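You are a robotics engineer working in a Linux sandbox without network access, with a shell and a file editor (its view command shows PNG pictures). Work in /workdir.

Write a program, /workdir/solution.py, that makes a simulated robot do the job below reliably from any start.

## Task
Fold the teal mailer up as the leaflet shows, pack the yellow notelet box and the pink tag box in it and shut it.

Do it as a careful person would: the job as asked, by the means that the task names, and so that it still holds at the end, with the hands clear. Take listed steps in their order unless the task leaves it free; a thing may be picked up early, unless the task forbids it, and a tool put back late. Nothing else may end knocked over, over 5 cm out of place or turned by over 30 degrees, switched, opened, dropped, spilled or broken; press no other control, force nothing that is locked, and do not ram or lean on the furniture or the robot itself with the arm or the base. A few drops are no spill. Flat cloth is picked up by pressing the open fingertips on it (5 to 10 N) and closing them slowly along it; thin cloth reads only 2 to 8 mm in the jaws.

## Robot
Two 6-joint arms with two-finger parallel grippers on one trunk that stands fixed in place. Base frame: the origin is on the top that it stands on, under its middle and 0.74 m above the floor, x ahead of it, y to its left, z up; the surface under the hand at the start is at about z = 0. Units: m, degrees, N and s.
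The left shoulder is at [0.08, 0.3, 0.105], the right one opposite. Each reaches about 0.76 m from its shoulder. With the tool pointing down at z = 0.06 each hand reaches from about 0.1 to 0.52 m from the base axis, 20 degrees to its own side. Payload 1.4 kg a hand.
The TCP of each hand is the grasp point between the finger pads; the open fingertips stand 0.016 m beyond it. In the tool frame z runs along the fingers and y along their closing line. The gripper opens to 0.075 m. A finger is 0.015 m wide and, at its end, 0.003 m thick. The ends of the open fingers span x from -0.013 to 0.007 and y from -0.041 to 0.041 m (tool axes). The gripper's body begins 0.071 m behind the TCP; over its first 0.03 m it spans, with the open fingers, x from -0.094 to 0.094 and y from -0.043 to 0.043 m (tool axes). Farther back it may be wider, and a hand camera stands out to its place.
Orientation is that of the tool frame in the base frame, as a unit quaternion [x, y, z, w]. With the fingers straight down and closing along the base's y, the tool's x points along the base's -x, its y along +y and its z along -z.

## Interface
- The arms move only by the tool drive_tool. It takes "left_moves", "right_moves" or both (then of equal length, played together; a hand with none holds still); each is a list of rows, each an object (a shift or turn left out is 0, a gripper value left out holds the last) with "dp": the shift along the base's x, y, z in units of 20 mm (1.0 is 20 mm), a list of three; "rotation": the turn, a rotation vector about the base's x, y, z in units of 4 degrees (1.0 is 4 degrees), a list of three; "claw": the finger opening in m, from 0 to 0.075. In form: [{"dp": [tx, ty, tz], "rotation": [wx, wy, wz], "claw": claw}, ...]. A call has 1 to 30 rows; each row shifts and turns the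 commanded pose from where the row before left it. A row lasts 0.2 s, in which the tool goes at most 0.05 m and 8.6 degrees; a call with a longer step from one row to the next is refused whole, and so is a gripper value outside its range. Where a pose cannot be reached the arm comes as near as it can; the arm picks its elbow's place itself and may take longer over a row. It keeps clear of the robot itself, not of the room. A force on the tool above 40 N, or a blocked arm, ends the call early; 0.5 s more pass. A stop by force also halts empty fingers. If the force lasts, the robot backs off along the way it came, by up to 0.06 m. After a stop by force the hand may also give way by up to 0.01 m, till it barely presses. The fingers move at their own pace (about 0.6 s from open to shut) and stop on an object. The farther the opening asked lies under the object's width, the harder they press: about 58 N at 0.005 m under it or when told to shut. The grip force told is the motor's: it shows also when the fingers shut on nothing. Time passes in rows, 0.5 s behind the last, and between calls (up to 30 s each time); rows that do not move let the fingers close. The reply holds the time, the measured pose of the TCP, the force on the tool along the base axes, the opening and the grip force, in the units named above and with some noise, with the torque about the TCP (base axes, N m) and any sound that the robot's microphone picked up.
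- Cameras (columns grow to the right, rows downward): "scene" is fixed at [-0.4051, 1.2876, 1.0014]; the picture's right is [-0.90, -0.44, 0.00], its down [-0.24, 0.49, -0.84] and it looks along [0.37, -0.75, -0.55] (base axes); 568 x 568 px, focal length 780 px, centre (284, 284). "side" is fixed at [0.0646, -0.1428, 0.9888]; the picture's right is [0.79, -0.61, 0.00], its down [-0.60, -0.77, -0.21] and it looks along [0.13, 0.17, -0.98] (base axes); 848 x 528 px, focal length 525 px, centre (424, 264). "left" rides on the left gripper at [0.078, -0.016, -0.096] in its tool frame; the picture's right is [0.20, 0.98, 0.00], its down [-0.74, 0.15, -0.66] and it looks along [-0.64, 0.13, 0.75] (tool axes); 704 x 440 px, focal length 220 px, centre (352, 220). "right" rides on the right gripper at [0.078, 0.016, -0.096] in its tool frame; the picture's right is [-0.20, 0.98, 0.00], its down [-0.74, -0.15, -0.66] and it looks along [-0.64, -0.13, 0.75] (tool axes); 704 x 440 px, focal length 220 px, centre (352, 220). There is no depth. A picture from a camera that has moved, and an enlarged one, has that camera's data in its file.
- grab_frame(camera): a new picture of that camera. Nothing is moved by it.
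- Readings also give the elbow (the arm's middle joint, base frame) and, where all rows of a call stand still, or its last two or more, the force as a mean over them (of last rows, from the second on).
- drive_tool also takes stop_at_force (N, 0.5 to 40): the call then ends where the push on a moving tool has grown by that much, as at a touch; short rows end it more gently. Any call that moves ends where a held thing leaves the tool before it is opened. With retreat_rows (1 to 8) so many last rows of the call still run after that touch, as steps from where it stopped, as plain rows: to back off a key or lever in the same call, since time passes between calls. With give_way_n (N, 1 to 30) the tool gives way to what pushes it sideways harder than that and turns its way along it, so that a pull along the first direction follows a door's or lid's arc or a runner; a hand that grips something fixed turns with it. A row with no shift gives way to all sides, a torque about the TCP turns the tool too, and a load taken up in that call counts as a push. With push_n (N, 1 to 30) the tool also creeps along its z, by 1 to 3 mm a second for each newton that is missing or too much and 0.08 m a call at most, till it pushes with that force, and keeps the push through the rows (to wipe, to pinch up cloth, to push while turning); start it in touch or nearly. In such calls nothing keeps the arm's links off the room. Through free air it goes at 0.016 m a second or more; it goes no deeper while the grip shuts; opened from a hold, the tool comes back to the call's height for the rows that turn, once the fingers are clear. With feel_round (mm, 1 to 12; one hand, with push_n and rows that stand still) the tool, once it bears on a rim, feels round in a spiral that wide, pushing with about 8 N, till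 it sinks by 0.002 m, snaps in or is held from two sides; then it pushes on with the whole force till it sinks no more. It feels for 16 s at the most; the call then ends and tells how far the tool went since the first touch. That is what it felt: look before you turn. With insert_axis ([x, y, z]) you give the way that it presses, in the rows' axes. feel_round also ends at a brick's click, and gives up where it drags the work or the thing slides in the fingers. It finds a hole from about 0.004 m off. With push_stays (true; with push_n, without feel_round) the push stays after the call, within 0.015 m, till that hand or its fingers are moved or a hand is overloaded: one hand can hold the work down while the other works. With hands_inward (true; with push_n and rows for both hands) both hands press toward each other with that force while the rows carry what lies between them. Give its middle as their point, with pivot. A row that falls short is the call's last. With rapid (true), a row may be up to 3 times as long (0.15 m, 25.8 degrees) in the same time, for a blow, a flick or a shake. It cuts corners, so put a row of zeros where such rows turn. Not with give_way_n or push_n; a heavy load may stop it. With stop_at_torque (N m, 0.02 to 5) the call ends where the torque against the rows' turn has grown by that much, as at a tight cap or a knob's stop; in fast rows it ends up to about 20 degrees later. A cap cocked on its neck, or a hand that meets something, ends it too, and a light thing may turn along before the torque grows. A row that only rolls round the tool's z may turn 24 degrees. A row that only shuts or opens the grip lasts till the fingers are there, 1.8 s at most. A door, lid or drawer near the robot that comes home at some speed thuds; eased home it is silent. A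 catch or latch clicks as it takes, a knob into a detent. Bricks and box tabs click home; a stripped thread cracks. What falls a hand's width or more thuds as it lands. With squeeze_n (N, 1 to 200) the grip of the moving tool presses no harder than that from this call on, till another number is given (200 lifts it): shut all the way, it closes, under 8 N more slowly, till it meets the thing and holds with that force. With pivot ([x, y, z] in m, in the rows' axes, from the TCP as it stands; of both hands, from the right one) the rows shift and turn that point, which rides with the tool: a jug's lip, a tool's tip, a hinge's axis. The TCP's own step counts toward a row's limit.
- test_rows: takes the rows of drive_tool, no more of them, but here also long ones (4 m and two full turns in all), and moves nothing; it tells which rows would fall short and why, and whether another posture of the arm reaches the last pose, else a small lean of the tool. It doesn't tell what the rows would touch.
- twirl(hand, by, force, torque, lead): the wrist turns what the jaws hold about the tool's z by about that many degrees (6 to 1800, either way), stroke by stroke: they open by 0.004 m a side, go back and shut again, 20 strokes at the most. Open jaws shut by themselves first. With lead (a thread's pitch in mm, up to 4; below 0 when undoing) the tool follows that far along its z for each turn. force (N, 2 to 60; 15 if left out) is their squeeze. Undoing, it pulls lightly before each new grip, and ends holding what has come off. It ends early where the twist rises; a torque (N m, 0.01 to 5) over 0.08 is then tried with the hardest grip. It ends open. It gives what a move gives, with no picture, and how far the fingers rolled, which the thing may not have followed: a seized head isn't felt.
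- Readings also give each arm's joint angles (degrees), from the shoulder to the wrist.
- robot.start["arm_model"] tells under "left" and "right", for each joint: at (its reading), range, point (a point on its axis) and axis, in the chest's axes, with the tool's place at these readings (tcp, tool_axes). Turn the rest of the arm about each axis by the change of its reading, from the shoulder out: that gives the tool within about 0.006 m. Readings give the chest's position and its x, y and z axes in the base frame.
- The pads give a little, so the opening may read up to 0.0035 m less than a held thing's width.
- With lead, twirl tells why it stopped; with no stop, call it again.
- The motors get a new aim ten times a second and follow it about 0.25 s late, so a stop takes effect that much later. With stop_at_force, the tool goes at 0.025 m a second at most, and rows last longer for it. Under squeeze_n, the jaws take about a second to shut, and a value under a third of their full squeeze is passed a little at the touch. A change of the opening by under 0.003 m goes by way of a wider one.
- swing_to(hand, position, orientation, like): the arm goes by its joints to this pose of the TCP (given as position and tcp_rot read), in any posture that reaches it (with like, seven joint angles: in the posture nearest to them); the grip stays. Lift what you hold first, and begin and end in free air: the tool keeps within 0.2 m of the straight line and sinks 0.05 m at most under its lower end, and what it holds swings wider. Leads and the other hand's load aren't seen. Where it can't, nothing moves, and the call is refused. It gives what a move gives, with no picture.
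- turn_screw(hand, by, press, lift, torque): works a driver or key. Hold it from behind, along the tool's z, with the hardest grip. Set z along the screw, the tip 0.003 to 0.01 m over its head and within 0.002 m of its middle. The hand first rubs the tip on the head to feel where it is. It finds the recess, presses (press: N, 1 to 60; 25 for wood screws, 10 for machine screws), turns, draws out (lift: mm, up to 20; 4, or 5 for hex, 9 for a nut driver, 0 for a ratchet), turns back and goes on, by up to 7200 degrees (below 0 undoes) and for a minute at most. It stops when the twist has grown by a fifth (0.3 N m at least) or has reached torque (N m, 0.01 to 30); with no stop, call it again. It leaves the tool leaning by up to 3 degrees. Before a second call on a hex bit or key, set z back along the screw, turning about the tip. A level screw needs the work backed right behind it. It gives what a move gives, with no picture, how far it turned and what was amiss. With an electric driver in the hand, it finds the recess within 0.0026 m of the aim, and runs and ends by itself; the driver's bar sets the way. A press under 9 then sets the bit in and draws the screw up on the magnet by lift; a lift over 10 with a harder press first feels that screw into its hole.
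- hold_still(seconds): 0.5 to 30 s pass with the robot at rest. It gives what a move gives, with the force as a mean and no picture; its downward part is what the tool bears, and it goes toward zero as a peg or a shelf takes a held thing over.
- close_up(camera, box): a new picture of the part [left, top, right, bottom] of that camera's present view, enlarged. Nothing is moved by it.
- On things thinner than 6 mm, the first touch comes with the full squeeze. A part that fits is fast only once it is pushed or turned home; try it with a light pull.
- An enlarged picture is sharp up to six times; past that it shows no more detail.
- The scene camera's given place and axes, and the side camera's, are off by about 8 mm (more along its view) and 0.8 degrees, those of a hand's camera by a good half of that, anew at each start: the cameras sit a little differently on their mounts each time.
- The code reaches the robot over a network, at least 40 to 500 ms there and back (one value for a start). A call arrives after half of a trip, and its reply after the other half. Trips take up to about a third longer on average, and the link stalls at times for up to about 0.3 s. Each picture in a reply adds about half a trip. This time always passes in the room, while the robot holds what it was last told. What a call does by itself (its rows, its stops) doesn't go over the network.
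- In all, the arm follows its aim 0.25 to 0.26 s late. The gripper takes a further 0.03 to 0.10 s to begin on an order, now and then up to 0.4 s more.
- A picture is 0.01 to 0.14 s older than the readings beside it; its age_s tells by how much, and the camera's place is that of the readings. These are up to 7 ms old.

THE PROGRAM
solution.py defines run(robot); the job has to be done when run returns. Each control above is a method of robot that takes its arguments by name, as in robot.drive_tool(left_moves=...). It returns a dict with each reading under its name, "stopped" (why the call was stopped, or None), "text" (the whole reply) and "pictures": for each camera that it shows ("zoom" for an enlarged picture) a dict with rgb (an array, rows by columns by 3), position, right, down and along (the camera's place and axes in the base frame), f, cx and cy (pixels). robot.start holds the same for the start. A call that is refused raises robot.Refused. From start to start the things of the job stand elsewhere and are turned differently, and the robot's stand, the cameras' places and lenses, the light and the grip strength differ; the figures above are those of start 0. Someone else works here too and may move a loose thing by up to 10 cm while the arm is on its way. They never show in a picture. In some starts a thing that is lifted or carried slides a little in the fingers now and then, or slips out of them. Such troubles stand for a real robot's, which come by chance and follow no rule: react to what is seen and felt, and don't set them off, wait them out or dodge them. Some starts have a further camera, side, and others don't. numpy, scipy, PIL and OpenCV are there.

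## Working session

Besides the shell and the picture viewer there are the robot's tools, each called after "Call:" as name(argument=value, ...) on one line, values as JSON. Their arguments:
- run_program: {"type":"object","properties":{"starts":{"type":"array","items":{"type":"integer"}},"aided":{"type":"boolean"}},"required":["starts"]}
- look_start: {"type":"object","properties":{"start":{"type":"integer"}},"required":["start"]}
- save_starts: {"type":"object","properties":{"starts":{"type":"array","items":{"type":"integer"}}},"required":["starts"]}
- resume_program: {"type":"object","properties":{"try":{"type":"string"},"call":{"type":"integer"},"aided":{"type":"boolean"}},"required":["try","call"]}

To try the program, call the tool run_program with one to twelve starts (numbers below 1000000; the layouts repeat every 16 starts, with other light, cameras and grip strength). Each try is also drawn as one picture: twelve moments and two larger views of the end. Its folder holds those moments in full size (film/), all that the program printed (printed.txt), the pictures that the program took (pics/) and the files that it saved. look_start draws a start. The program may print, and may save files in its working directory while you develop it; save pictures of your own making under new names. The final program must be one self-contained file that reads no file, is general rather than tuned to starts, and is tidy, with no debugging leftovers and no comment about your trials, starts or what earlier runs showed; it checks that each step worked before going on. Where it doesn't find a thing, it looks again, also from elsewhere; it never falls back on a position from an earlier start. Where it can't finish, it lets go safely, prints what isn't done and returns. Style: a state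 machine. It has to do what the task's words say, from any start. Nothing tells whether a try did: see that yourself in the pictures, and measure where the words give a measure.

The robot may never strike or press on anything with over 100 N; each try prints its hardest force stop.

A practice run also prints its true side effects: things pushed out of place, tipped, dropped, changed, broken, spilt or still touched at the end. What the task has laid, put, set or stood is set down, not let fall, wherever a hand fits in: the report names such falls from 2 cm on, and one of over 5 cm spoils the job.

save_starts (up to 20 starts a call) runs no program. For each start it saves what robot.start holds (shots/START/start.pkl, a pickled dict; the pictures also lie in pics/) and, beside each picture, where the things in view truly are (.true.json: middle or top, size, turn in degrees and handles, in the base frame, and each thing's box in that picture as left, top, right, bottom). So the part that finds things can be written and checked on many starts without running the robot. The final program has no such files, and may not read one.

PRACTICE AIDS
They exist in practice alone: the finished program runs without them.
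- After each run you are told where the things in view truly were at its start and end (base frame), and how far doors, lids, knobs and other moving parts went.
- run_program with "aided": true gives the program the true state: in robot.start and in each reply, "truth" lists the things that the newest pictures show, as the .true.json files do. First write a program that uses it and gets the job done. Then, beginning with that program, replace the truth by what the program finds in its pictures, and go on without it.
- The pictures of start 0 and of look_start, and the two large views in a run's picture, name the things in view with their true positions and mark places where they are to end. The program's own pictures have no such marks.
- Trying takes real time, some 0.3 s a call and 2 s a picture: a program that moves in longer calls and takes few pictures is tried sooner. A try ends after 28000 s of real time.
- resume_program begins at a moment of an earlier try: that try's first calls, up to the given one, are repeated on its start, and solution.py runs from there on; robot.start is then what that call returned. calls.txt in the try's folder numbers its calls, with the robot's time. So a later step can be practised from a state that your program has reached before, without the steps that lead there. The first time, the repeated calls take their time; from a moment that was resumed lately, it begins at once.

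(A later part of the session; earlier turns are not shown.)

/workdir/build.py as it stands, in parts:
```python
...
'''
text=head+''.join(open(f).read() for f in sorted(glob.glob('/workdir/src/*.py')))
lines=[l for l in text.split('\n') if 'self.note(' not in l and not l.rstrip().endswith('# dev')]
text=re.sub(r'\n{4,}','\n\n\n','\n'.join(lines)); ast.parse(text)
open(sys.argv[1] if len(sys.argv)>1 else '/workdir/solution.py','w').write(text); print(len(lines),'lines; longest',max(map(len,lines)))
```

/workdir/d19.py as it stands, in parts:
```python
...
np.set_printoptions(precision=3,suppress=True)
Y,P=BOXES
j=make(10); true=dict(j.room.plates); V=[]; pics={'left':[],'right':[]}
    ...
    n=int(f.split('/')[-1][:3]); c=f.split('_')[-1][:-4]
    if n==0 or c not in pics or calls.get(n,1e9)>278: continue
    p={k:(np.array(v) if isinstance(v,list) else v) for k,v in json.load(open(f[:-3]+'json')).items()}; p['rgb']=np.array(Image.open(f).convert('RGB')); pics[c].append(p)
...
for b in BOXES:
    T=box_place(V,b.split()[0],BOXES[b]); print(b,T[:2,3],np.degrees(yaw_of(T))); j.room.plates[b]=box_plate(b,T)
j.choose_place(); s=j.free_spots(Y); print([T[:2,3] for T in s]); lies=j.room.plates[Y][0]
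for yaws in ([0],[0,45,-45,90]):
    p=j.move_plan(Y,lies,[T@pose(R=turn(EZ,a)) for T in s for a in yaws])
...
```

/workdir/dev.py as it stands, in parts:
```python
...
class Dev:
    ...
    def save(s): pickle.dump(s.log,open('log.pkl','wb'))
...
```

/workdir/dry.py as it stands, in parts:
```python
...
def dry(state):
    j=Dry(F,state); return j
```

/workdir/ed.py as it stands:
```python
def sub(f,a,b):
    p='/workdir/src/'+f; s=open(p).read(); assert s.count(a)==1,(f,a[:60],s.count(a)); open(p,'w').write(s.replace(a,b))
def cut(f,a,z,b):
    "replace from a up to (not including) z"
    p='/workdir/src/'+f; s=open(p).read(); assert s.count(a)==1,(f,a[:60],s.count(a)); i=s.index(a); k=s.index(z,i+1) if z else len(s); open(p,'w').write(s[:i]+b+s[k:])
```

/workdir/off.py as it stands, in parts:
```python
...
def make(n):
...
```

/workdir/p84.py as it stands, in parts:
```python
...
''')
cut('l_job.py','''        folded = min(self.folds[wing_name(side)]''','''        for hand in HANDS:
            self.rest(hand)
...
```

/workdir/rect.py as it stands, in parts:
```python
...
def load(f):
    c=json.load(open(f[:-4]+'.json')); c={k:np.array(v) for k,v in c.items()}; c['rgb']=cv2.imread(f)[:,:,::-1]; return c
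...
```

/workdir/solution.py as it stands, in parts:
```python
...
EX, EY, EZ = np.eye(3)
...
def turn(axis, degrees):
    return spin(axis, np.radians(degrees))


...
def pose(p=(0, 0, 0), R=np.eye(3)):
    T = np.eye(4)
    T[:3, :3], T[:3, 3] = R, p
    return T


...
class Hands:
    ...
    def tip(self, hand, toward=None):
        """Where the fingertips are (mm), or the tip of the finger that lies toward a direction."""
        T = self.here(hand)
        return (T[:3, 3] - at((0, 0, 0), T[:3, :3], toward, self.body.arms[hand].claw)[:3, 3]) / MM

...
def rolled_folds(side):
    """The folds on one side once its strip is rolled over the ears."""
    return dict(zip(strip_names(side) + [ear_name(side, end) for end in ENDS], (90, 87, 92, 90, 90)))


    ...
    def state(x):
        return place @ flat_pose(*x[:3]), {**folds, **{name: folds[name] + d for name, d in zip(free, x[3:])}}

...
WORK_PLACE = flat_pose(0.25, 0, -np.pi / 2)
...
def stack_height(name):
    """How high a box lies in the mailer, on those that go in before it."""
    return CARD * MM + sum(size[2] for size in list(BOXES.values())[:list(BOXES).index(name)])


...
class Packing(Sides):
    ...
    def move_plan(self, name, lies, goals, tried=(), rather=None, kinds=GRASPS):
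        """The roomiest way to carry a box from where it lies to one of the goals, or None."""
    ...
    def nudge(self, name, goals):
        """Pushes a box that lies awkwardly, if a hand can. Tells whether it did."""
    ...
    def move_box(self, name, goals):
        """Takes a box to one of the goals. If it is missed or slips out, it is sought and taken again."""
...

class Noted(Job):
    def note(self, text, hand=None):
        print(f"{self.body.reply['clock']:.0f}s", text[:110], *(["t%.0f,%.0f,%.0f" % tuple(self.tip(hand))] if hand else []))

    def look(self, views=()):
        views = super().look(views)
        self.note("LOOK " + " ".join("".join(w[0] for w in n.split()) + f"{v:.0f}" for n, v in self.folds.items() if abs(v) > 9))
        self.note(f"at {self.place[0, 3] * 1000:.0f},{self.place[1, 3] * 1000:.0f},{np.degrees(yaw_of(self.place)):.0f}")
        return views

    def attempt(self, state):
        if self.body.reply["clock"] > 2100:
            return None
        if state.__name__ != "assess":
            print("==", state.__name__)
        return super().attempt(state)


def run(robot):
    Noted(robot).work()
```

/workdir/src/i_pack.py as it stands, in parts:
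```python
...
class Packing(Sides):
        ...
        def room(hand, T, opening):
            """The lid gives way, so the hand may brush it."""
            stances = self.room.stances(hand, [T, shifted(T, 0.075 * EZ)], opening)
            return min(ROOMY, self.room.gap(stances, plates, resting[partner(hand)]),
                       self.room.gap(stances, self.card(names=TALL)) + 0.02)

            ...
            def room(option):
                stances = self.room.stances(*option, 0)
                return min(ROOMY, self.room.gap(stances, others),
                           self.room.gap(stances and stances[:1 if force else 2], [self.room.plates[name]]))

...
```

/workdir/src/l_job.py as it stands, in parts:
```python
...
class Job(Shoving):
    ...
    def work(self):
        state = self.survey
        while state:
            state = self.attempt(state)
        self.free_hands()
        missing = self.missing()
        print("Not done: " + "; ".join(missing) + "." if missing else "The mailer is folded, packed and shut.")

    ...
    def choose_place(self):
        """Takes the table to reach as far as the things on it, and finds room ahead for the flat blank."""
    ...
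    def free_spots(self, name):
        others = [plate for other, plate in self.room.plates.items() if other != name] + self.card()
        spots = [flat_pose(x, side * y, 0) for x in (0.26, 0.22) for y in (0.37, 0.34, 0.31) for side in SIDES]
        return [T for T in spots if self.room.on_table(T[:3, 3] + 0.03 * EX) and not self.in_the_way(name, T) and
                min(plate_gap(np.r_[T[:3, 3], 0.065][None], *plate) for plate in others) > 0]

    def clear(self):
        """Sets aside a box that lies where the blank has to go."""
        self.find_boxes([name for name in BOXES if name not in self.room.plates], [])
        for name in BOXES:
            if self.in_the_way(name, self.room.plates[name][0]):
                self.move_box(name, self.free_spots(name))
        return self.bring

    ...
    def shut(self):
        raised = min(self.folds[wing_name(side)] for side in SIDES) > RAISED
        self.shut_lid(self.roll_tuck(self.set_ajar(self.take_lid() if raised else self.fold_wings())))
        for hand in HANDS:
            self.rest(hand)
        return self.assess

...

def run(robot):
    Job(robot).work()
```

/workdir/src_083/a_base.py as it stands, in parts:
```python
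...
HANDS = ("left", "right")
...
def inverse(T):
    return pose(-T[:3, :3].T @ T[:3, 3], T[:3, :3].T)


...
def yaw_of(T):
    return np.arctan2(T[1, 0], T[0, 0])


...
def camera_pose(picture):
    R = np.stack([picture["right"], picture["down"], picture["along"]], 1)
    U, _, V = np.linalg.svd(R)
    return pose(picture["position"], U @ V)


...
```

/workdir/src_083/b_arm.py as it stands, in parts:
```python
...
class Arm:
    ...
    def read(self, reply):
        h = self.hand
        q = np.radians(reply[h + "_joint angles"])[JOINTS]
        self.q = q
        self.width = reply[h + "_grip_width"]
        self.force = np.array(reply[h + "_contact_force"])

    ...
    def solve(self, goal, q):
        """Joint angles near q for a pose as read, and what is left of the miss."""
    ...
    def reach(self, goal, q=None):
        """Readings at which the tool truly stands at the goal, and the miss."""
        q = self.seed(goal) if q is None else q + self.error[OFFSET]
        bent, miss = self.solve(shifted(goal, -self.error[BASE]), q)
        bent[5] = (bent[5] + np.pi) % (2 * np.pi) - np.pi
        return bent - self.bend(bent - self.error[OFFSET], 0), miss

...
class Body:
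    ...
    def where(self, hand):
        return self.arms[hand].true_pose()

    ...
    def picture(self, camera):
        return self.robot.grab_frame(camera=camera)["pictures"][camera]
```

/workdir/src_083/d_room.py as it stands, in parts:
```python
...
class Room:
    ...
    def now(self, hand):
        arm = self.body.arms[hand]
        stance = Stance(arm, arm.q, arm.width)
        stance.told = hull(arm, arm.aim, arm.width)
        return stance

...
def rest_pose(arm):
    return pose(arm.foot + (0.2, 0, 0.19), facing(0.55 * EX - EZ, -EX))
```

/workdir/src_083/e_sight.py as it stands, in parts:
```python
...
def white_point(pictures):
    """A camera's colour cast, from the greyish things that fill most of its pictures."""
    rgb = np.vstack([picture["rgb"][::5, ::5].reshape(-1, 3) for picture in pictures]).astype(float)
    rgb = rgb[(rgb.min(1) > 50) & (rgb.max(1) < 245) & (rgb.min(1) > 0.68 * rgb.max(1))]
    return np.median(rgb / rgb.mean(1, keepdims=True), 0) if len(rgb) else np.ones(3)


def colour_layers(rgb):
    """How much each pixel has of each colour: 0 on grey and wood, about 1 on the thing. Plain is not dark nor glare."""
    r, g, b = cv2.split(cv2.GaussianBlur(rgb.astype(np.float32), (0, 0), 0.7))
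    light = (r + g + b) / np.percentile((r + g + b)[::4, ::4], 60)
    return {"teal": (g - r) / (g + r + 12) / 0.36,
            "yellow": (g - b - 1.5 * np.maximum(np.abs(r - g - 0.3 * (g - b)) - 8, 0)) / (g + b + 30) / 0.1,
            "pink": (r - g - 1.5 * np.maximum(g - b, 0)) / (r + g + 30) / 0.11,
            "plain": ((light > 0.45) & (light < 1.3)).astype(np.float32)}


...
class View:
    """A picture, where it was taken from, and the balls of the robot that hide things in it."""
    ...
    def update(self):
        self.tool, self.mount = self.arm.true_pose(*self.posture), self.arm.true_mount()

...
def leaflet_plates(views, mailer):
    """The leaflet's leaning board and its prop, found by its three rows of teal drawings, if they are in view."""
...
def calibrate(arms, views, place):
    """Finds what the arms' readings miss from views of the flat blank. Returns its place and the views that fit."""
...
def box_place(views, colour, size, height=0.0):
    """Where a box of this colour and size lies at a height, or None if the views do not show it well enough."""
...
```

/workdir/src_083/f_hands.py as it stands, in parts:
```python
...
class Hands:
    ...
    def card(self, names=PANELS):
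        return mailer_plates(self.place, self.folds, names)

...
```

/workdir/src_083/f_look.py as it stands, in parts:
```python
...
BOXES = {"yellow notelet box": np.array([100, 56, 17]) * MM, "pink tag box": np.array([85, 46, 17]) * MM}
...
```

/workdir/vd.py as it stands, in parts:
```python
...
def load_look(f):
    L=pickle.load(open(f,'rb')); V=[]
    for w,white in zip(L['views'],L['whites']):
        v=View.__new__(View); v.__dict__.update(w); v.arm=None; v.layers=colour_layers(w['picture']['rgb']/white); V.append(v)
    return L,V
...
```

```bash
cd /workdir && awk '$2<=278.5 && /grab/' runs/083_start106/calls.txt | wc -l; ls runs/083_start106/pics/*.png | sed 's/.*\///' | sed -n 5,60p | tr '\n' ' '; python - <<'EOF'
s=open('/workdir/d19.py').read()
s=s.replace("calls.get(n,1e9)>278","len(V)>=N").replace("Y,P=BOXES","Y,P=BOXES; N=int(sys.argv[1])")
s=s.replace("T=box_place(V,b.split()[0],BOXES[b]); print","T=box_place(V,b.split()[0],BOXES[b])\n    if T is None: print(b,None); continue\n    print")
open('/workdir/d19.py','w').write(s)
EOF
for n in 8 20 24; do python d19.py $n & done; wait; python - <<'EOF'
from PIL import Image
import glob
fs=[f for f in sorted(glob.glob('/workdir/runs/083_start106/pics/*.png')) if '/000_' not in f][:8]
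W=Image.new('RGB',(1408,880*1))
for k,f in enumerate(fs): W.paste(Image.open(f).resize((469,293)),(469*(k%3),293*(k//3)))
W.paste(Image.open('/workdir/runs/083_start106/pics/000_left.png').resize((469,293)),(938,586))
W.save('/workdir/t4.png')
EOF
```

```text
39
005_left.png 008_left.png 012_left.png 015_left.png 019_right.png 022_right.png 026_right.png 029_right.png 033_left.png 035_left.png 038_left.png 040_left.png 043_left.png 045_left.png 048_left.png 050_left.png 055_right.png 057_right.png 060_right.png 062_right.png 065_right.png 067_right.png 070_right.png 075_left.png 077_left.png 081_left.png 083_left.png 087_right.png 089_right.png 093_right.png 095_right.png 099_left.png 101_left.png 105_left.png 109_left.png 113_right.png 116_right.png 119_right.png 123_right.png 125_scene.png 132_left.png 135_left.png 138_left.png 140_left.png 144_right.png 146_right.png 149_right.png 152_right.png 155_left.png 157_left.png 161_left.png 164_left.png 169_right.png 171_right.png 174_right.png 178_right.png 8 [1, 4] [ 0.425 -0.266]
[0.5  0.15 0.  ] -9.000000000000014 true [0.516 0.082 0.   ] 8.0
yellow notelet box [ 0.28  -0.566] -0.46942314146304387
pink tag box [ 0.771 -0.118] -55.47527010682582
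[array([0.26, 0.34]), array([0.26, 0.31]), array([0.22, 0.37]), array([0.22, 0.34]), array([0.22, 0.31])]
None
None
20 [9, 8] [ 0.427 -0.261]
[0.49  0.155 0.   ] -12.000000000000032 true [0.516 0.082 0.   ] 8.0
yellow notelet box None
pink tag box [ 0.775 -0.109] 124.74800011812673
[array([0.26, 0.37]), array([0.26, 0.34]), array([0.26, 0.31]), array([0.22, 0.37]), array([0.22, 0.34]), array([0.22, 0.31])]
None
(18, 'left', [0.22, 0.31], -90, 33)
24 [10, 11] [ 0.427 -0.262]
[0.485 0.145 0.   ] -9.000000000000014 true [0.516 0.082 0.   ] 8.0
yellow notelet box [ 0.148 -0.382] -2.0007129655440403
pink tag box [ 0.775 -0.109] -52.78777928528659
[array([0.26, 0.31]), array([0.22, 0.37]), array([0.22, 0.34]), array([0.22, 0.31])]
None
None
```

View /workdir/t4.png

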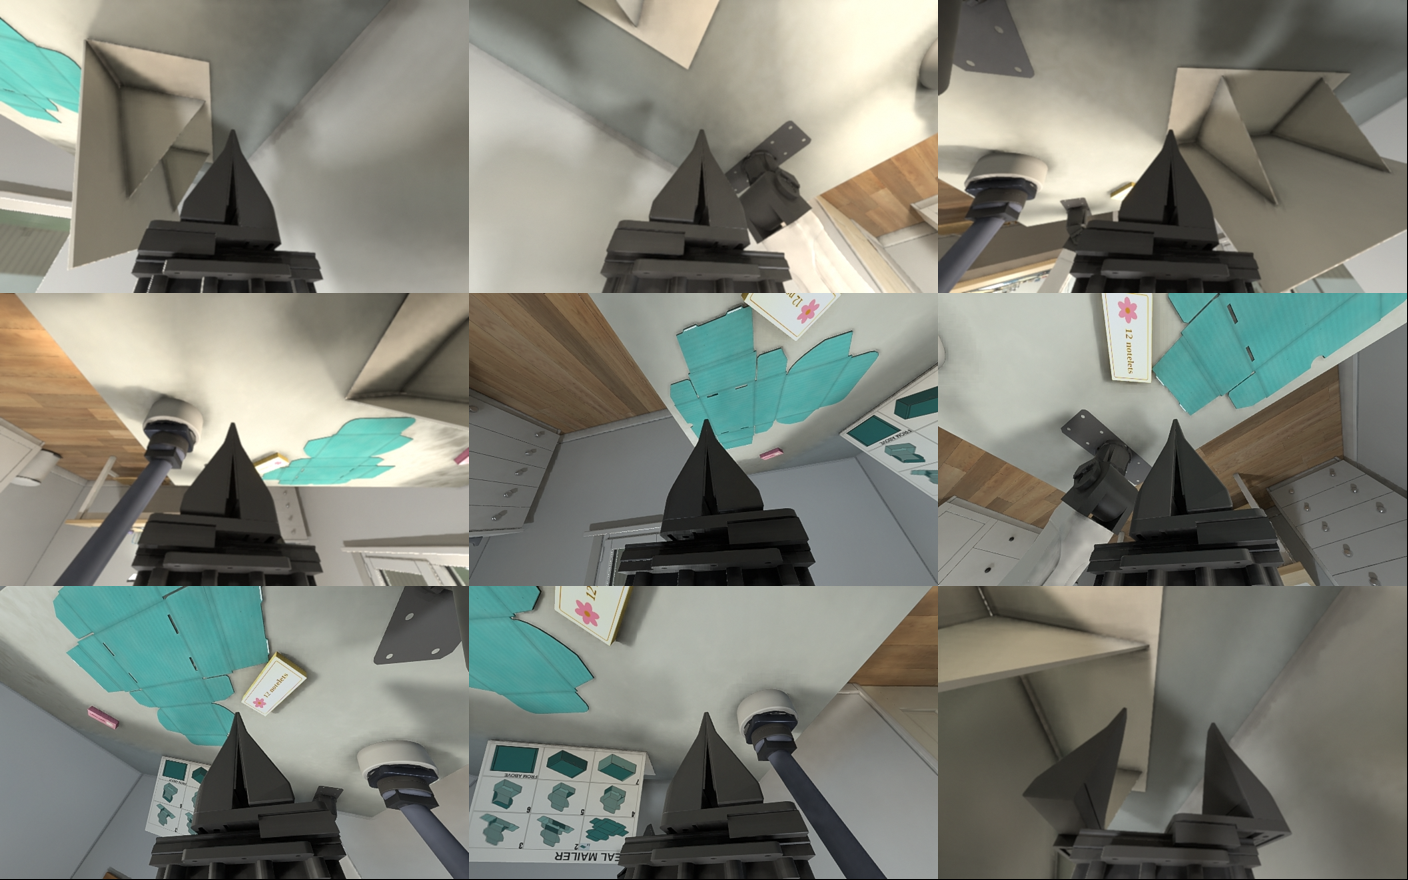

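```bash
cd /workdir && cat > d20.py <<'EOF'
from off import *
import glob
from PIL import Image
def pic(f): return {'rgb':np.array(Image.open(f).convert('RGB'))}
L=[('106','019_right'),('106','022_right'),('106','026_right'),('106','015_left'),('111','511_left'),('111','615_left')]
W=np.zeros((293*4,469*3,3),np.uint8)
for k,(s,n) in enumerate(L):
    c=n.split('_')[1]; ps=[pic(f) for f in sorted(glob.glob(f'runs/083_start{s}/pics/*_{c}.png'))[:9]]
    w=white_point(ps); rgb=pic(f'runs/083_start{s}/pics/{n}.png')['rgb']; Y=colour_layers(rgb/w)['yellow']
    r,cc=2*(k//3),k%3
    W[293*r:293*r+293,469*cc:469*cc+469]=cv2.resize(np.clip(rgb/w,0,255).astype(np.uint8),(469,293))
    W[293*r+293:293*r+586,469*cc:469*cc+469]=cv2.resize((Y.clip(0,1)*255).astype(np.uint8),(469,293))[...,None]
    if n=='022_right': print(w,[ (rgb[y,x]/w).round().tolist() for x,y in ((270,70),(300,110),(265,110),(200,80),(330,30),(255,60))])
    if n=='026_right': print([ (rgb[y,x]/w).round().tolist() for x,y in ((430,140),(400,150),(500,150),(440,120))])
Image.fromarray(W).save('t5.png')
EOF
python d20.py; sed -n 86,207p src/e_sight.py; sed -n 296,308p src/e_sight.py; ls d*.py | tr '\n' ' '; grep -l box_place d*.py
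```

```text
[1. 1. 1.] [[219.0, 222.0, 229.0], [219.0, 224.0, 224.0], [224.0, 224.0, 225.0], [191.0, 190.0, 187.0], [162.0, 160.0, 152.0], [224.0, 224.0, 227.0]]
[[210.0, 215.0, 221.0], [211.0, 216.0, 223.0], [177.0, 177.0, 174.0], [111.0, 98.0, 53.0]]
            hit = (t > 0) & within(C[:3, 3] + t[:, None] * local, corners)
            depths[hit] = np.minimum(depths[hit], t[hit])
        return depths

    def outline(self, plates, camera, cuts):
        """Points on the outline of the plates and, with cuts, on their other rims that are in view.

        For each: its plate, its place on that, its pixel, its outward normal and whether it is on the outline.
        """
        parts = []
        for index, (T, corners, thickness) in enumerate(plates):
            points, along, out = rim(corners)
            points[:, 2] = np.clip((inverse(T) @ camera)[2, 3], 0, thickness)
            X = [carry(inverse(camera) @ T, points + MM * d) for d in (0, along, out)]
            parts.append((np.full(len(points), index), points, *X))
        index, points, *X = (np.concatenate(column) for column in zip(*parts))
        spots, further, outward = (project(self.picture, x) for x in X)
        normals = (further - spots)[:, ::-1] * (1, -1)
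        lengths = np.linalg.norm(normals, axis=1, keepdims=True) + 1e-9
        normals *= np.sign((normals * (outward - spots)).sum(1, keepdims=True)) / lengths
        keep = self.shows(X[0]) & (lengths[:, 0] > 0.15)
        keep[keep] = self.depths(plates, camera, spots[keep]) > X[0][keep, 2] - 0.006
        outer = keep.copy()
        for beyond in (2.5, 6, -3):
            outer[outer] = np.isinf(self.depths(plates, camera, (spots + beyond * normals)[outer])) == (beyond > 0)
        inner = keep & ~outer & cuts & (((X[2] - X[0]) * X[0]).sum(1) < -0.3 * MM * np.linalg.norm(X[0], axis=1))
        points[inner, 2] = CARD * MM / 2
        T = (inverse(camera) @ np.array([plate[0] for plate in plates]))[index]
        spots = project(self.picture, np.einsum("nij,nj->ni", T[:, :3, :3], points) + T[:, :3, 3])
        return [column[outer | inner] for column in (index, points, spots, normals, outer)]

    def edges(self, colour, spots, normals, outer, reach):
        """How far along each normal the colour ends, or a cut edge breaks it; NaN where not within reach (pixels)."""
        steps = np.arange(-reach - 3, reach + 3.1, 0.5)
        v = self.value(colour, spots[:, None] + normals[:, None] * steps[:, None])
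        steps, before, behind = steps[6:-6], v[:, :-12], v[:, 12:]
        ends = np.where((before > 0.55) & (behind < 0.35), v[:, 4:-8] - v[:, 8:-4], 0)
        breaks = np.minimum(np.minimum(before, behind), 1) - v[:, 6:-6]
        drop = np.nan_to_num(np.where(outer[:, None], ends, breaks))
        best = np.argmax(np.minimum(drop, 0.8) * np.exp(-0.5 * (steps / reach) ** 2), 1)
        most = drop[np.arange(len(best)), best]
        weights = np.maximum(drop - most[:, None] / 2, 0) * (np.abs(steps - steps[best, None]) <= 2)
        return np.where(most > 0.25, weights @ steps / (weights.sum(1) + 1e-9), np.nan)

    def grid(self):
        return np.mgrid[2:self.size[0]:4, 2:self.size[1]:4].reshape(2, -1).T.astype(float)

    def beside(self, plates):
        """A picture that is 0 on and near the plates and 1 elsewhere."""
        free = np.isinf(self.depths(plates, self.camera(), self.grid())).reshape(len(range(2, self.size[0], 4)), -1)
        return cv2.resize(cv2.erode(free.T.astype(np.float32), np.ones((5, 5))), tuple(self.size.tolist()))

    def filling(self, colour, plates, camera):
        """How many pixels of a grid should show the plates, and how many of them have their colour."""
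        pixels = self.grid()
        depths = self.depths(plates, camera, pixels)
        pixels, depths = pixels[np.isfinite(depths)], depths[np.isfinite(depths)]
        pixels = pixels[self.shows(self.rays(pixels) * depths[:, None])]
        return np.array([len(pixels), (self.value(colour, pixels) > 0.4).sum()])


class Fit:
    """Lays a model's outline on the edges of a colour. The model makes plates from numbers of the given spread."""

    def __init__(self, views, colour, model, spread, play=FINE, reaches=(20, 14, 9, 6, 4, 3), cuts=False):
        self.views, self.colour, self.model, self.count, self.cuts = views, colour, model, len(spread), cuts
        self.scale = np.r_[spread, np.tile(np.repeat(play, 3), len(views))]
        x = np.zeros(len(self.scale))
        for reach in reaches:
            self.match(x, reach)
            for _ in range(3):
                misses = self.misses(x)
                J = np.stack([self.misses(x + 1e-4 * e) - misses for e in np.eye(len(x))], 1) / 1e-4
                weighted = J.T / (1 + (misses / max(0.6, reach / 5)) ** 2) / max(1, reach / 5) ** 2
                self.sureness = weighted @ J
                x -= np.linalg.solve(self.sureness + np.eye(len(x)), weighted @ misses + x)
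        self.hits = int(((np.abs(self.misses(x)) < 1.5) & np.concatenate([pair[4] for pair in self.pairs])).sum())
        self.numbers, self.cameras = (x * self.scale)[:self.count], self.placed(x)[1]
        self.plates = model(self.numbers)

    def placed(self, x):
        x = x * self.scale
        return x[:self.count], [view.camera(nudge) for view, nudge in zip(self.views, x[self.count:].reshape(-1, 6))]

    def match(self, x, reach):
        numbers, cameras = self.placed(x)
        plates = self.model(numbers)
        self.pairs, self.wanted = [], 0
        for view, camera in zip(self.views, cameras):
            index, points, spots, normals, outer = view.outline(plates, camera, self.cuts and reach < 15)
            ends = view.edges(self.colour, spots, normals, outer, reach)
            self.wanted += outer.sum()
            self.pairs.append([column[np.isfinite(ends)] for column in (
                index, points, spots + ends[:, None] * normals, normals, outer)])

    def misses(self, x):
        numbers, cameras = self.placed(x)
        poses, misses = np.array([plate[0] for plate in self.model(numbers)]), []
        for view, camera, (index, points, edges, normals, _) in zip(self.views, cameras, self.pairs):
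            T = (inverse(camera) @ poses)[index]
            spots = project(view.picture, np.einsum("nij,nj->ni", T[:, :3, :3], points) + T[:, :3, 3])
            misses.append(((spots - edges) * normals).sum(1))
        return np.concatenate(misses)

    def share(self):
        """The share of the outline that lies on edges."""
        return self.hits / max(self.wanted, 1)

    def filling(self):
        return sum(view.filling(self.colour, self.plates, camera) for view, camera in zip(self.views, self.cameras))

    def filled(self):
        """The share of the model's area that has the colour."""
        wanted, found = self.filling()
        return found / max(wanted, 1)

    def worth(self):
        """The area that has the colour less that which has not, for comparing models in the same views."""
        wanted, found = self.filling()
        return 2 * found - wanted


        for view in views:
            view.update()
    return place, [found[0] for found, miss in zip(sightings, left) if miss < 6]


def box_faces(size, T):
    """The top and the four sides of a box as plates."""
    return [(T @ pose(size[2] * EZ), rectangle(*size[:2]), 0.0)] + [
        (T @ pose(R=turn(EZ, 90 * k)) @ pose((0, -size[1 - k % 2] / 2, size[2] / 2), turn(EX, 90)),
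         rectangle(size[k % 2], size[2]), 0.0) for k in range(4)]


def box_place(views, colour, size, height=0.0):
d1.py d10.py d11.py d12.py d13.py d14.py d15.py d16.py d17.py d18.py d19.py d2.py d20.py d3.py d4.py d5.py d6.py d7.py d8.py d9.py dev.py dry.py d19.py
```

View /workdir/t5.png

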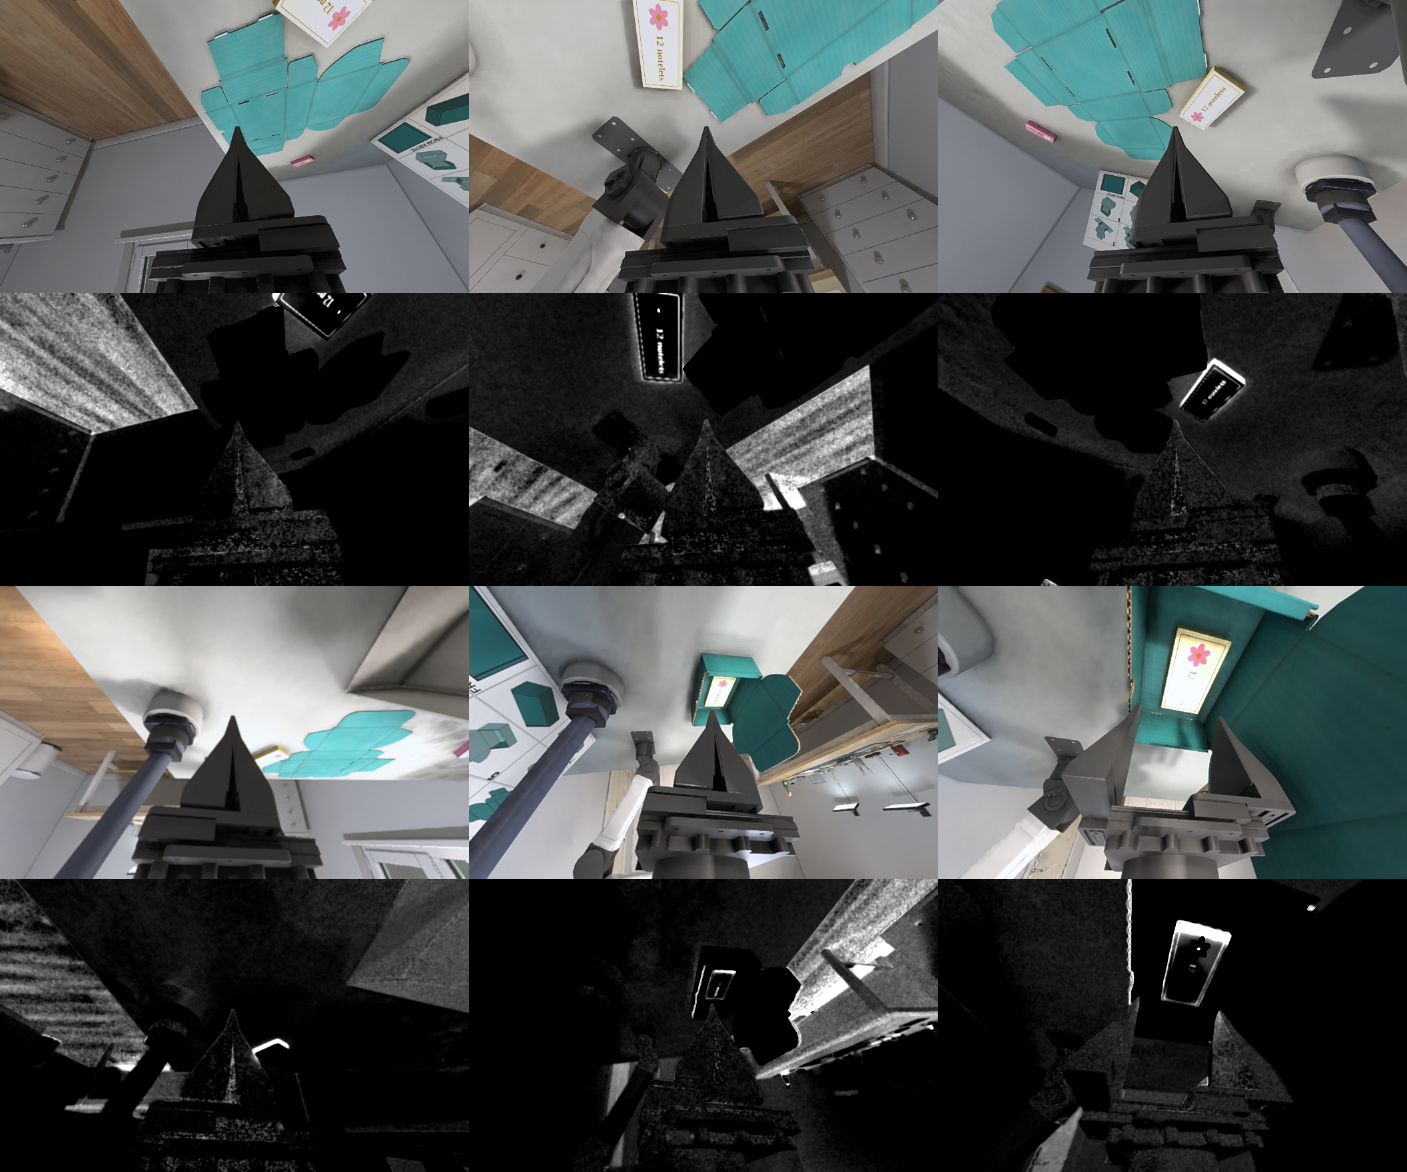

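```bash
cd /workdir && cat > p87.py <<'EOF'
from ed import *
f='e_sight.py'
sub(f,'''def colour_layers(rgb):''','''def unbleached(layer, light):
    """A colour's layer with the patches filled in that the light has bleached within a rim of that colour."""
    rims, filled = cv2.dilate(layer, np.ones((5, 5))) > 0.35, np.zeros_like(layer)
    for level in np.array([0.83, 0.92]) * np.percentile(light, 99.9):
        bleached = ((light > level) & (layer < 0.3)).astype(np.uint8)
        for contour in cv2.findContours(bleached, cv2.RETR_LIST, cv2.CHAIN_APPROX_NONE)[0]:
            if 15 < cv2.contourArea(contour) < 20000 and rims[contour[:, 0, 1], contour[:, 0, 0]].mean() > 0.6:
                cv2.fillConvexPoly(filled, cv2.convexHull(contour), 1.0)
    return np.where(filled > 0, np.maximum(layer, 1), layer)


def colour_layers(rgb):''')
sub(f,'''    return {"teal": (g - r) / (g + r + 12) / 0.36,
            "yellow": (g - b - 1.5 * np.maximum(np.abs(r - g - 0.3 * (g - b)) - 8, 0)) / (g + b + 30) / 0.1,
''','''    yellow = (g - b - 1.5 * np.maximum(np.abs(r - g - 0.3 * (g - b)) - 8, 0)) / (g + b + 30) / 0.1
    return {"teal": (g - r) / (g + r + 12) / 0.36,
            "yellow": unbleached(yellow, light),
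''')
EOF
python p87.py; python d20.py >/dev/null; cp t5.png t6.png; nproc; cat > d21.py <<'EOF'
from off import *
import glob,lab
from PIL import Image
np.set_printoptions(precision=3,suppress=True)
S=int(sys.argv[1]); G=colour_layers.__globals__; new=G['unbleached']
j=make(S%16); true=dict(j.room.plates); V=[]; pics={'left':[],'right':[]}
for f in sorted(glob.glob(f'runs/083_start{S}/pics/*.png')):
    n=int(f.split('/')[-1][:3]); c=f.split('_')[-1][:-4]
    if n==0 or c not in pics or len(V)>=22: continue
    p={k:(np.array(v) if isinstance(v,list) else v) for k,v in json.load(open(f[:-3]+'json')).items()}; p['rgb']=np.array(Image.open(f).convert('RGB')); pics[c].append(p)
    a=j.body.arms[c]; a.q=a.aim=a.solve(camera_pose(p)@inverse(a.mount),a.reach(camera_pose(p)@inverse(a.mount))[0])[0]
    w=white_point(pics[c][:9]); V.append(View(p,w,np.vstack([j.room.now(h).true for h in HANDS]),a)); V[-1].w=w
    a.q=a.aim=a.reach(rest_pose(a))[0]
j.calibrate(V,j.place); Y,P=BOXES; out=[]
def err(b,vs):
    T=box_place(vs,b.split()[0],BOXES[b])
    if T is None or b not in true: return T is not None and 'found'
    return [int(x) for x in np.r_[(T[:2,3]-true[b][0][:2,3])*1000,(np.degrees(yaw_of(T)-yaw_of(true[b][0]))+90)%180-90].round()]
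for fn in (new,lambda l,_:l):
    G['unbleached']=fn
    for v in V: v.layers=colour_layers(v.picture['rgb']/v.w)
    out.append((err(Y,V),err(Y,V[:8])))
L=leaflet_plates(V,j.card())
le=L and 'leaflet' in true and (((L['leaflet'][0][:2,3]-true['leaflet'][0][:2,3])*1000).round().tolist(),round(np.degrees(yaw_of(L['leaflet'][0])-yaw_of(true['leaflet'][0]))))
print(S,'new',out[0],'old',out[1],'pink',err(P,V),'leaflet',le)
EOF
export OMP_NUM_THREADS=1 OPENBLAS_NUM_THREADS=1; time (seq 100 111 | xargs -P 4 -n1 python d21.py 2>&1 | cut -c1-200)
```

```text
2
100 new ([9, -1, 0], False) old ([9, -1, 0], False) pink [13, -3, 0] leaflet False
102 new ([-6, 1, -1], [-7, -1, -1]) old ([-6, 1, -1], [-7, -1, -1]) pink [-12, -3, 0] leaflet ([-16.0, 1.0], -1)
101 new ([-11, 1, 0], [-11, 0, 0]) old ([-11, 1, 0], [-11, 0, 0]) pink [-11, 0, 0] leaflet False
103 new ([1, -8, 0], [0, -3, 0]) old ([1, -8, 0], [0, -3, 0]) pink [5, 2, 0] leaflet False
104 new ([-9, -3, 0], [-6, -5, 0]) old ([-9, -3, 0], [-6, -5, 0]) pink [-6, 1, 0] leaflet False
105 new ([2, -1, 0], False) old ([2, -1, 0], False) pink [-1, 3, 0] leaflet False
107 new ([-3, 2, 0], [-5, 1, 0]) old ([-3, 2, 0], [-5, 1, 0]) pink [-3, -7, 1] leaflet ([-9.0, -4.0], -1)
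106 new ([-9, -5, 0], [-9, -2, 0]) old (False, [56, -422, -49]) pink [-4, -3, 3] leaflet ([-26.0, 73.0], -20)
108 new ([-5, 2, 0], [-6, -1, 0]) old ([-5, 2, 0], [-6, -1, 0]) pink [-7, -5, 0] leaflet ([-9.0, -2.0], 0)
110 new ([-5, -3, -1], [-5, -3, -1]) old ([-5, -3, -1], [-5, -3, -1]) pink [-1, -4, 0] leaflet False
109 new ([0, -2, 0], [0, -1, 0]) old ([0, -2, 0], [0, -1, 0]) pink [0, 0, 0] leaflet False
111 new ([-11, -1, 0], [-12, -1, 3]) old ([-11, 0, 0], False) pink [-5, -2, 0] leaflet False
real	4m5.100s
user	7m20.418s
sys	0m23.454s
```

View /workdir/t6.png

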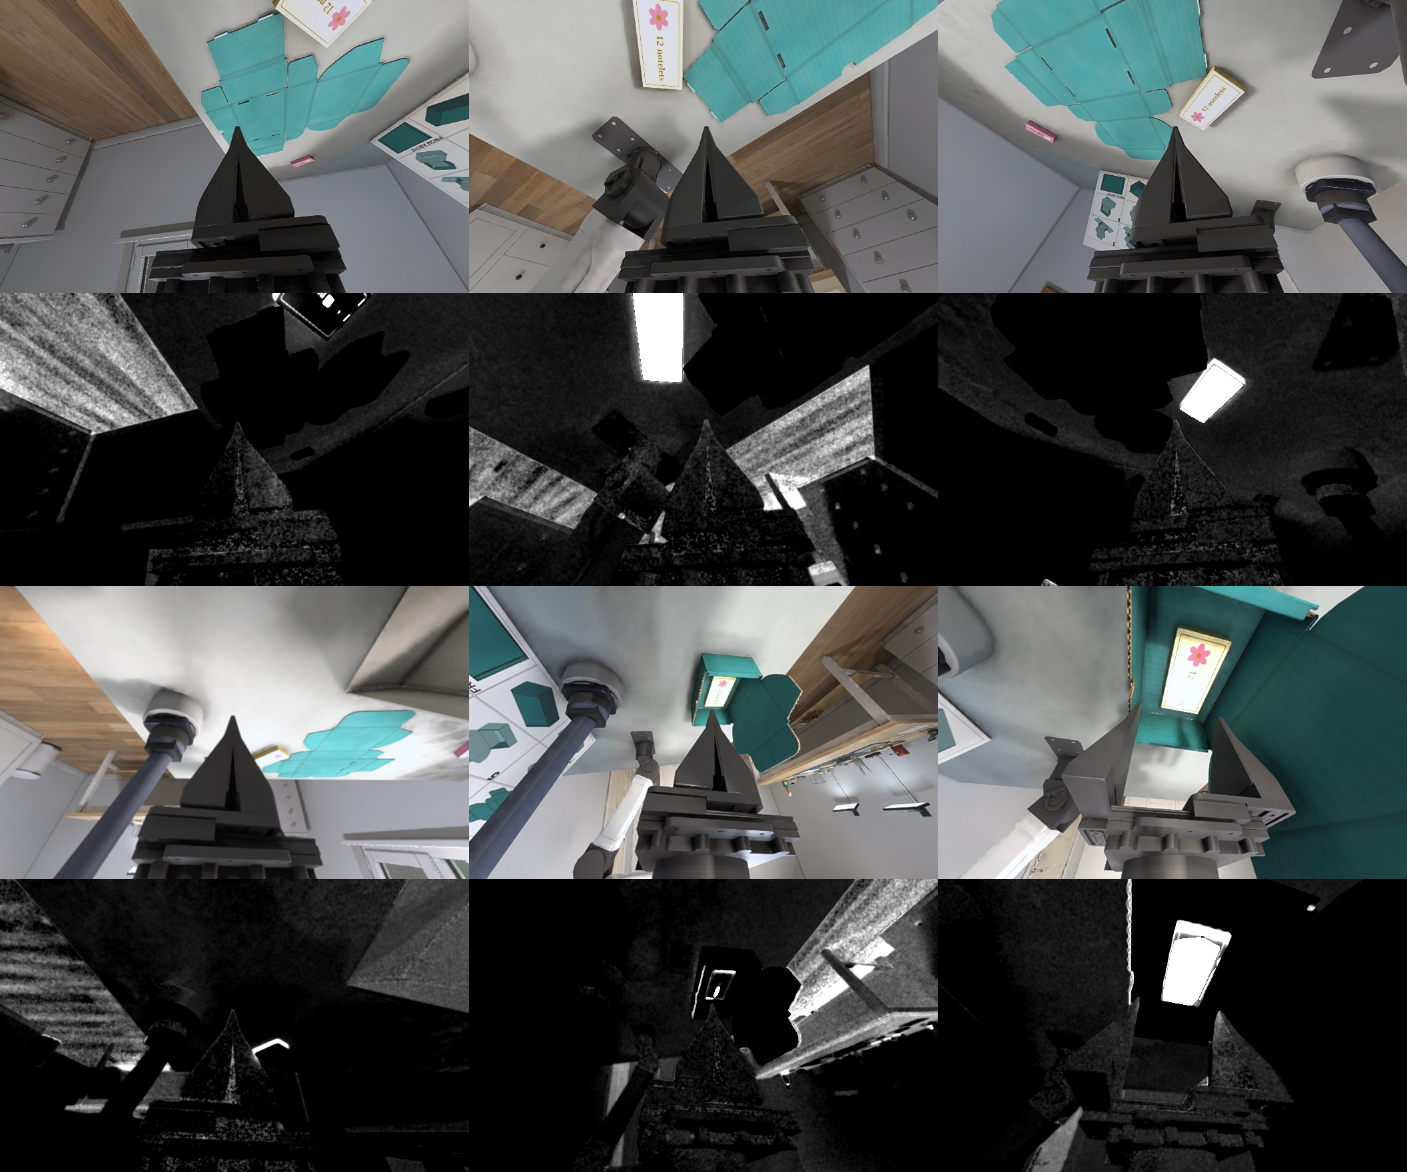

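```bash
cd /workdir && cat > p88.py <<'EOF'
from ed import *
sub('e_sight.py','.mean() > 0.6:','.mean() > 0.5:')
sub('l_job.py','''                self.move_box(name, self.free_spots(name))
''','''                spots = self.free_spots(name)
                plan = self.move_plan(name, self.room.plates[name][0], spots)
                yaws = [0] if plan and plan.room > 0.012 else [0, 45, -45, 90]
                self.move_box(name, [spot @ pose(R=turn(EZ, yaw)) for spot in spots for yaw in yaws])
''')
EOF
python p88.py; cat > buildn.py <<'EOF'
"self-contained build that keeps the progress notes (in a file)"
import glob,ast
text=''.join(open(f).read() for f in sorted(glob.glob('/workdir/src/*.py')))
text=text[:text.index('def run(robot):')]+'''class Noted(Job):
    def note(self, text, hand=None):
        with open("log.txt", "a") as f:
            print(f"{self.body.reply['clock']:.0f}s", text[:130], *(["t%.0f,%.0f,%.0f" % tuple(self.tip(hand))] if hand else []), file=f)

    def look(self, views=()):
        views = super().look(views)
        self.note("LOOK " + " ".join("".join(w[0] for w in n.split()) + f"{v:.0f}" for n, v in self.folds.items() if abs(v) > 9))
        self.note(f"at {self.place[0, 3] * 1000:.0f},{self.place[1, 3] * 1000:.0f},{np.degrees(yaw_of(self.place)):.0f}")
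        return views

    def attempt(self, state):
        if self.body.reply["clock"] > 2400:
            return None
        if state.__name__ != "assess":
            self.note("== " + state.__name__ + " " + str({k[:4]: np.round(np.r_[v[0][:2, 3], yaw_of(v[0])], 3).tolist() for k, v in self.room.plates.items() if k != "prop"}) * (state.__name__ in ("clear", "fill", "settle")))
        return super().attempt(state)


def run(robot):
    Noted(robot).work()
'''
ast.parse(text); open('/workdir/solution.py','w').write(text)
EOF
cat > d22.py <<'EOF'
from dry import *
from vd import load_look
import glob
j=dry('079_start44/shut1.pkl'); j.LIM=-0.01
L,V=load_look(sorted(glob.glob('runs/079_start44/look*.pkl'))[10])
j.view=lambda c:V[0]; j.note=lambda *a,**k:print(a[0])
seq=iter([True,False,False,True,True]+[True]*9); j.holds=lambda *a:next(seq)
n=[0]; tip=j.tip
def stuck(hand,toward=None):
    n[0]+=1
    return np.array([12,5,152.]) if n[0]==1 else tip(hand,toward)
j.tip=stuck
j.shut()
j=make(10); j.__class__=Dry; j.LIM=0.003; j.choose_place(); Y,P=BOXES; del j.room.plates[Y]
j.place=WORK_PLACE; j.folds.update({'front wall':88,'back wall':85,**rolled_folds(1),**rolled_folds(-1)}); j.note=lambda *a,**k:print(a[0])
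for k in range(2): j.nudge(P,[WORK_PLACE@pose((0,0.001,stack_height(P)))])
EOF
time python d22.py 2>&1 | cut -c1-160 | tail -50; python buildn.py; python lint.py solution.py
```

```text
grip 0.0
width 0.0
sight 783/975 [82, 4, -3, 122]
was [-1. 11. -0.  2. -0.  1.]
width 0.0
sight 744/1041 [88, -4, -2, 1]
was [-0. -5.  1. -1. -0.  0.]
width 0.0
sight 843/1194 [100, -17, -1, -2]
was [  1. -11.  -0.  -2.  -0.  -0.]
width 0.0
sight 429/864 [84, 92, 0, 109]
tuck -98 r 16
tuck 29 r 37
tuck 56 r 33
tuck 82 r 36
tuck 108 r 43
tuck 110 r 43
backed
entered
pressed
room to nudge right to [0.692, -0.13] force 4
   press/nudge right 11 pink tag box=-4@6
   nudge right 16 pink tag box=-4@1
nudged
   withdraw/leave/nudge right 6 pink tag box=-4@0
room to nudge right to [0.605, -0.154] force 4
   press/nudge right 11 pink tag box=-2@6
   nudge right 16 pink tag box=-2@1
nudged
   withdraw/leave/nudge right 6 pink tag box=-2@1
unused local follow padded
unused local mailer_plates poses
unused local gaps balls
unused local lack hands
unused local genexpr T
unused local leaflet_plates score
unused local misses blank
unused local close_poses across
unused local close_poses centre
unused local likeliest_place poses
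unused local calibrate good
unused local find_boxes seen
unused local guesses share
unused local look guess
unused local move_plan flips
unused local nudge_plan tips
unused local nudge_plan tilt
unused local nudge_plan roll
unused local take_lid lid
unused local genexpr k
unused local set_ajar leans
unused local set_ajar G
unused local square_up force
unused local blank_gap balls
unused local shoves_from costs
unused local in_the_way turned
unused local free_spots others
unused local clear yaws
unused local genexpr end
real	0m30.789s
user	0m32.035s
sys	0m0.104s
```

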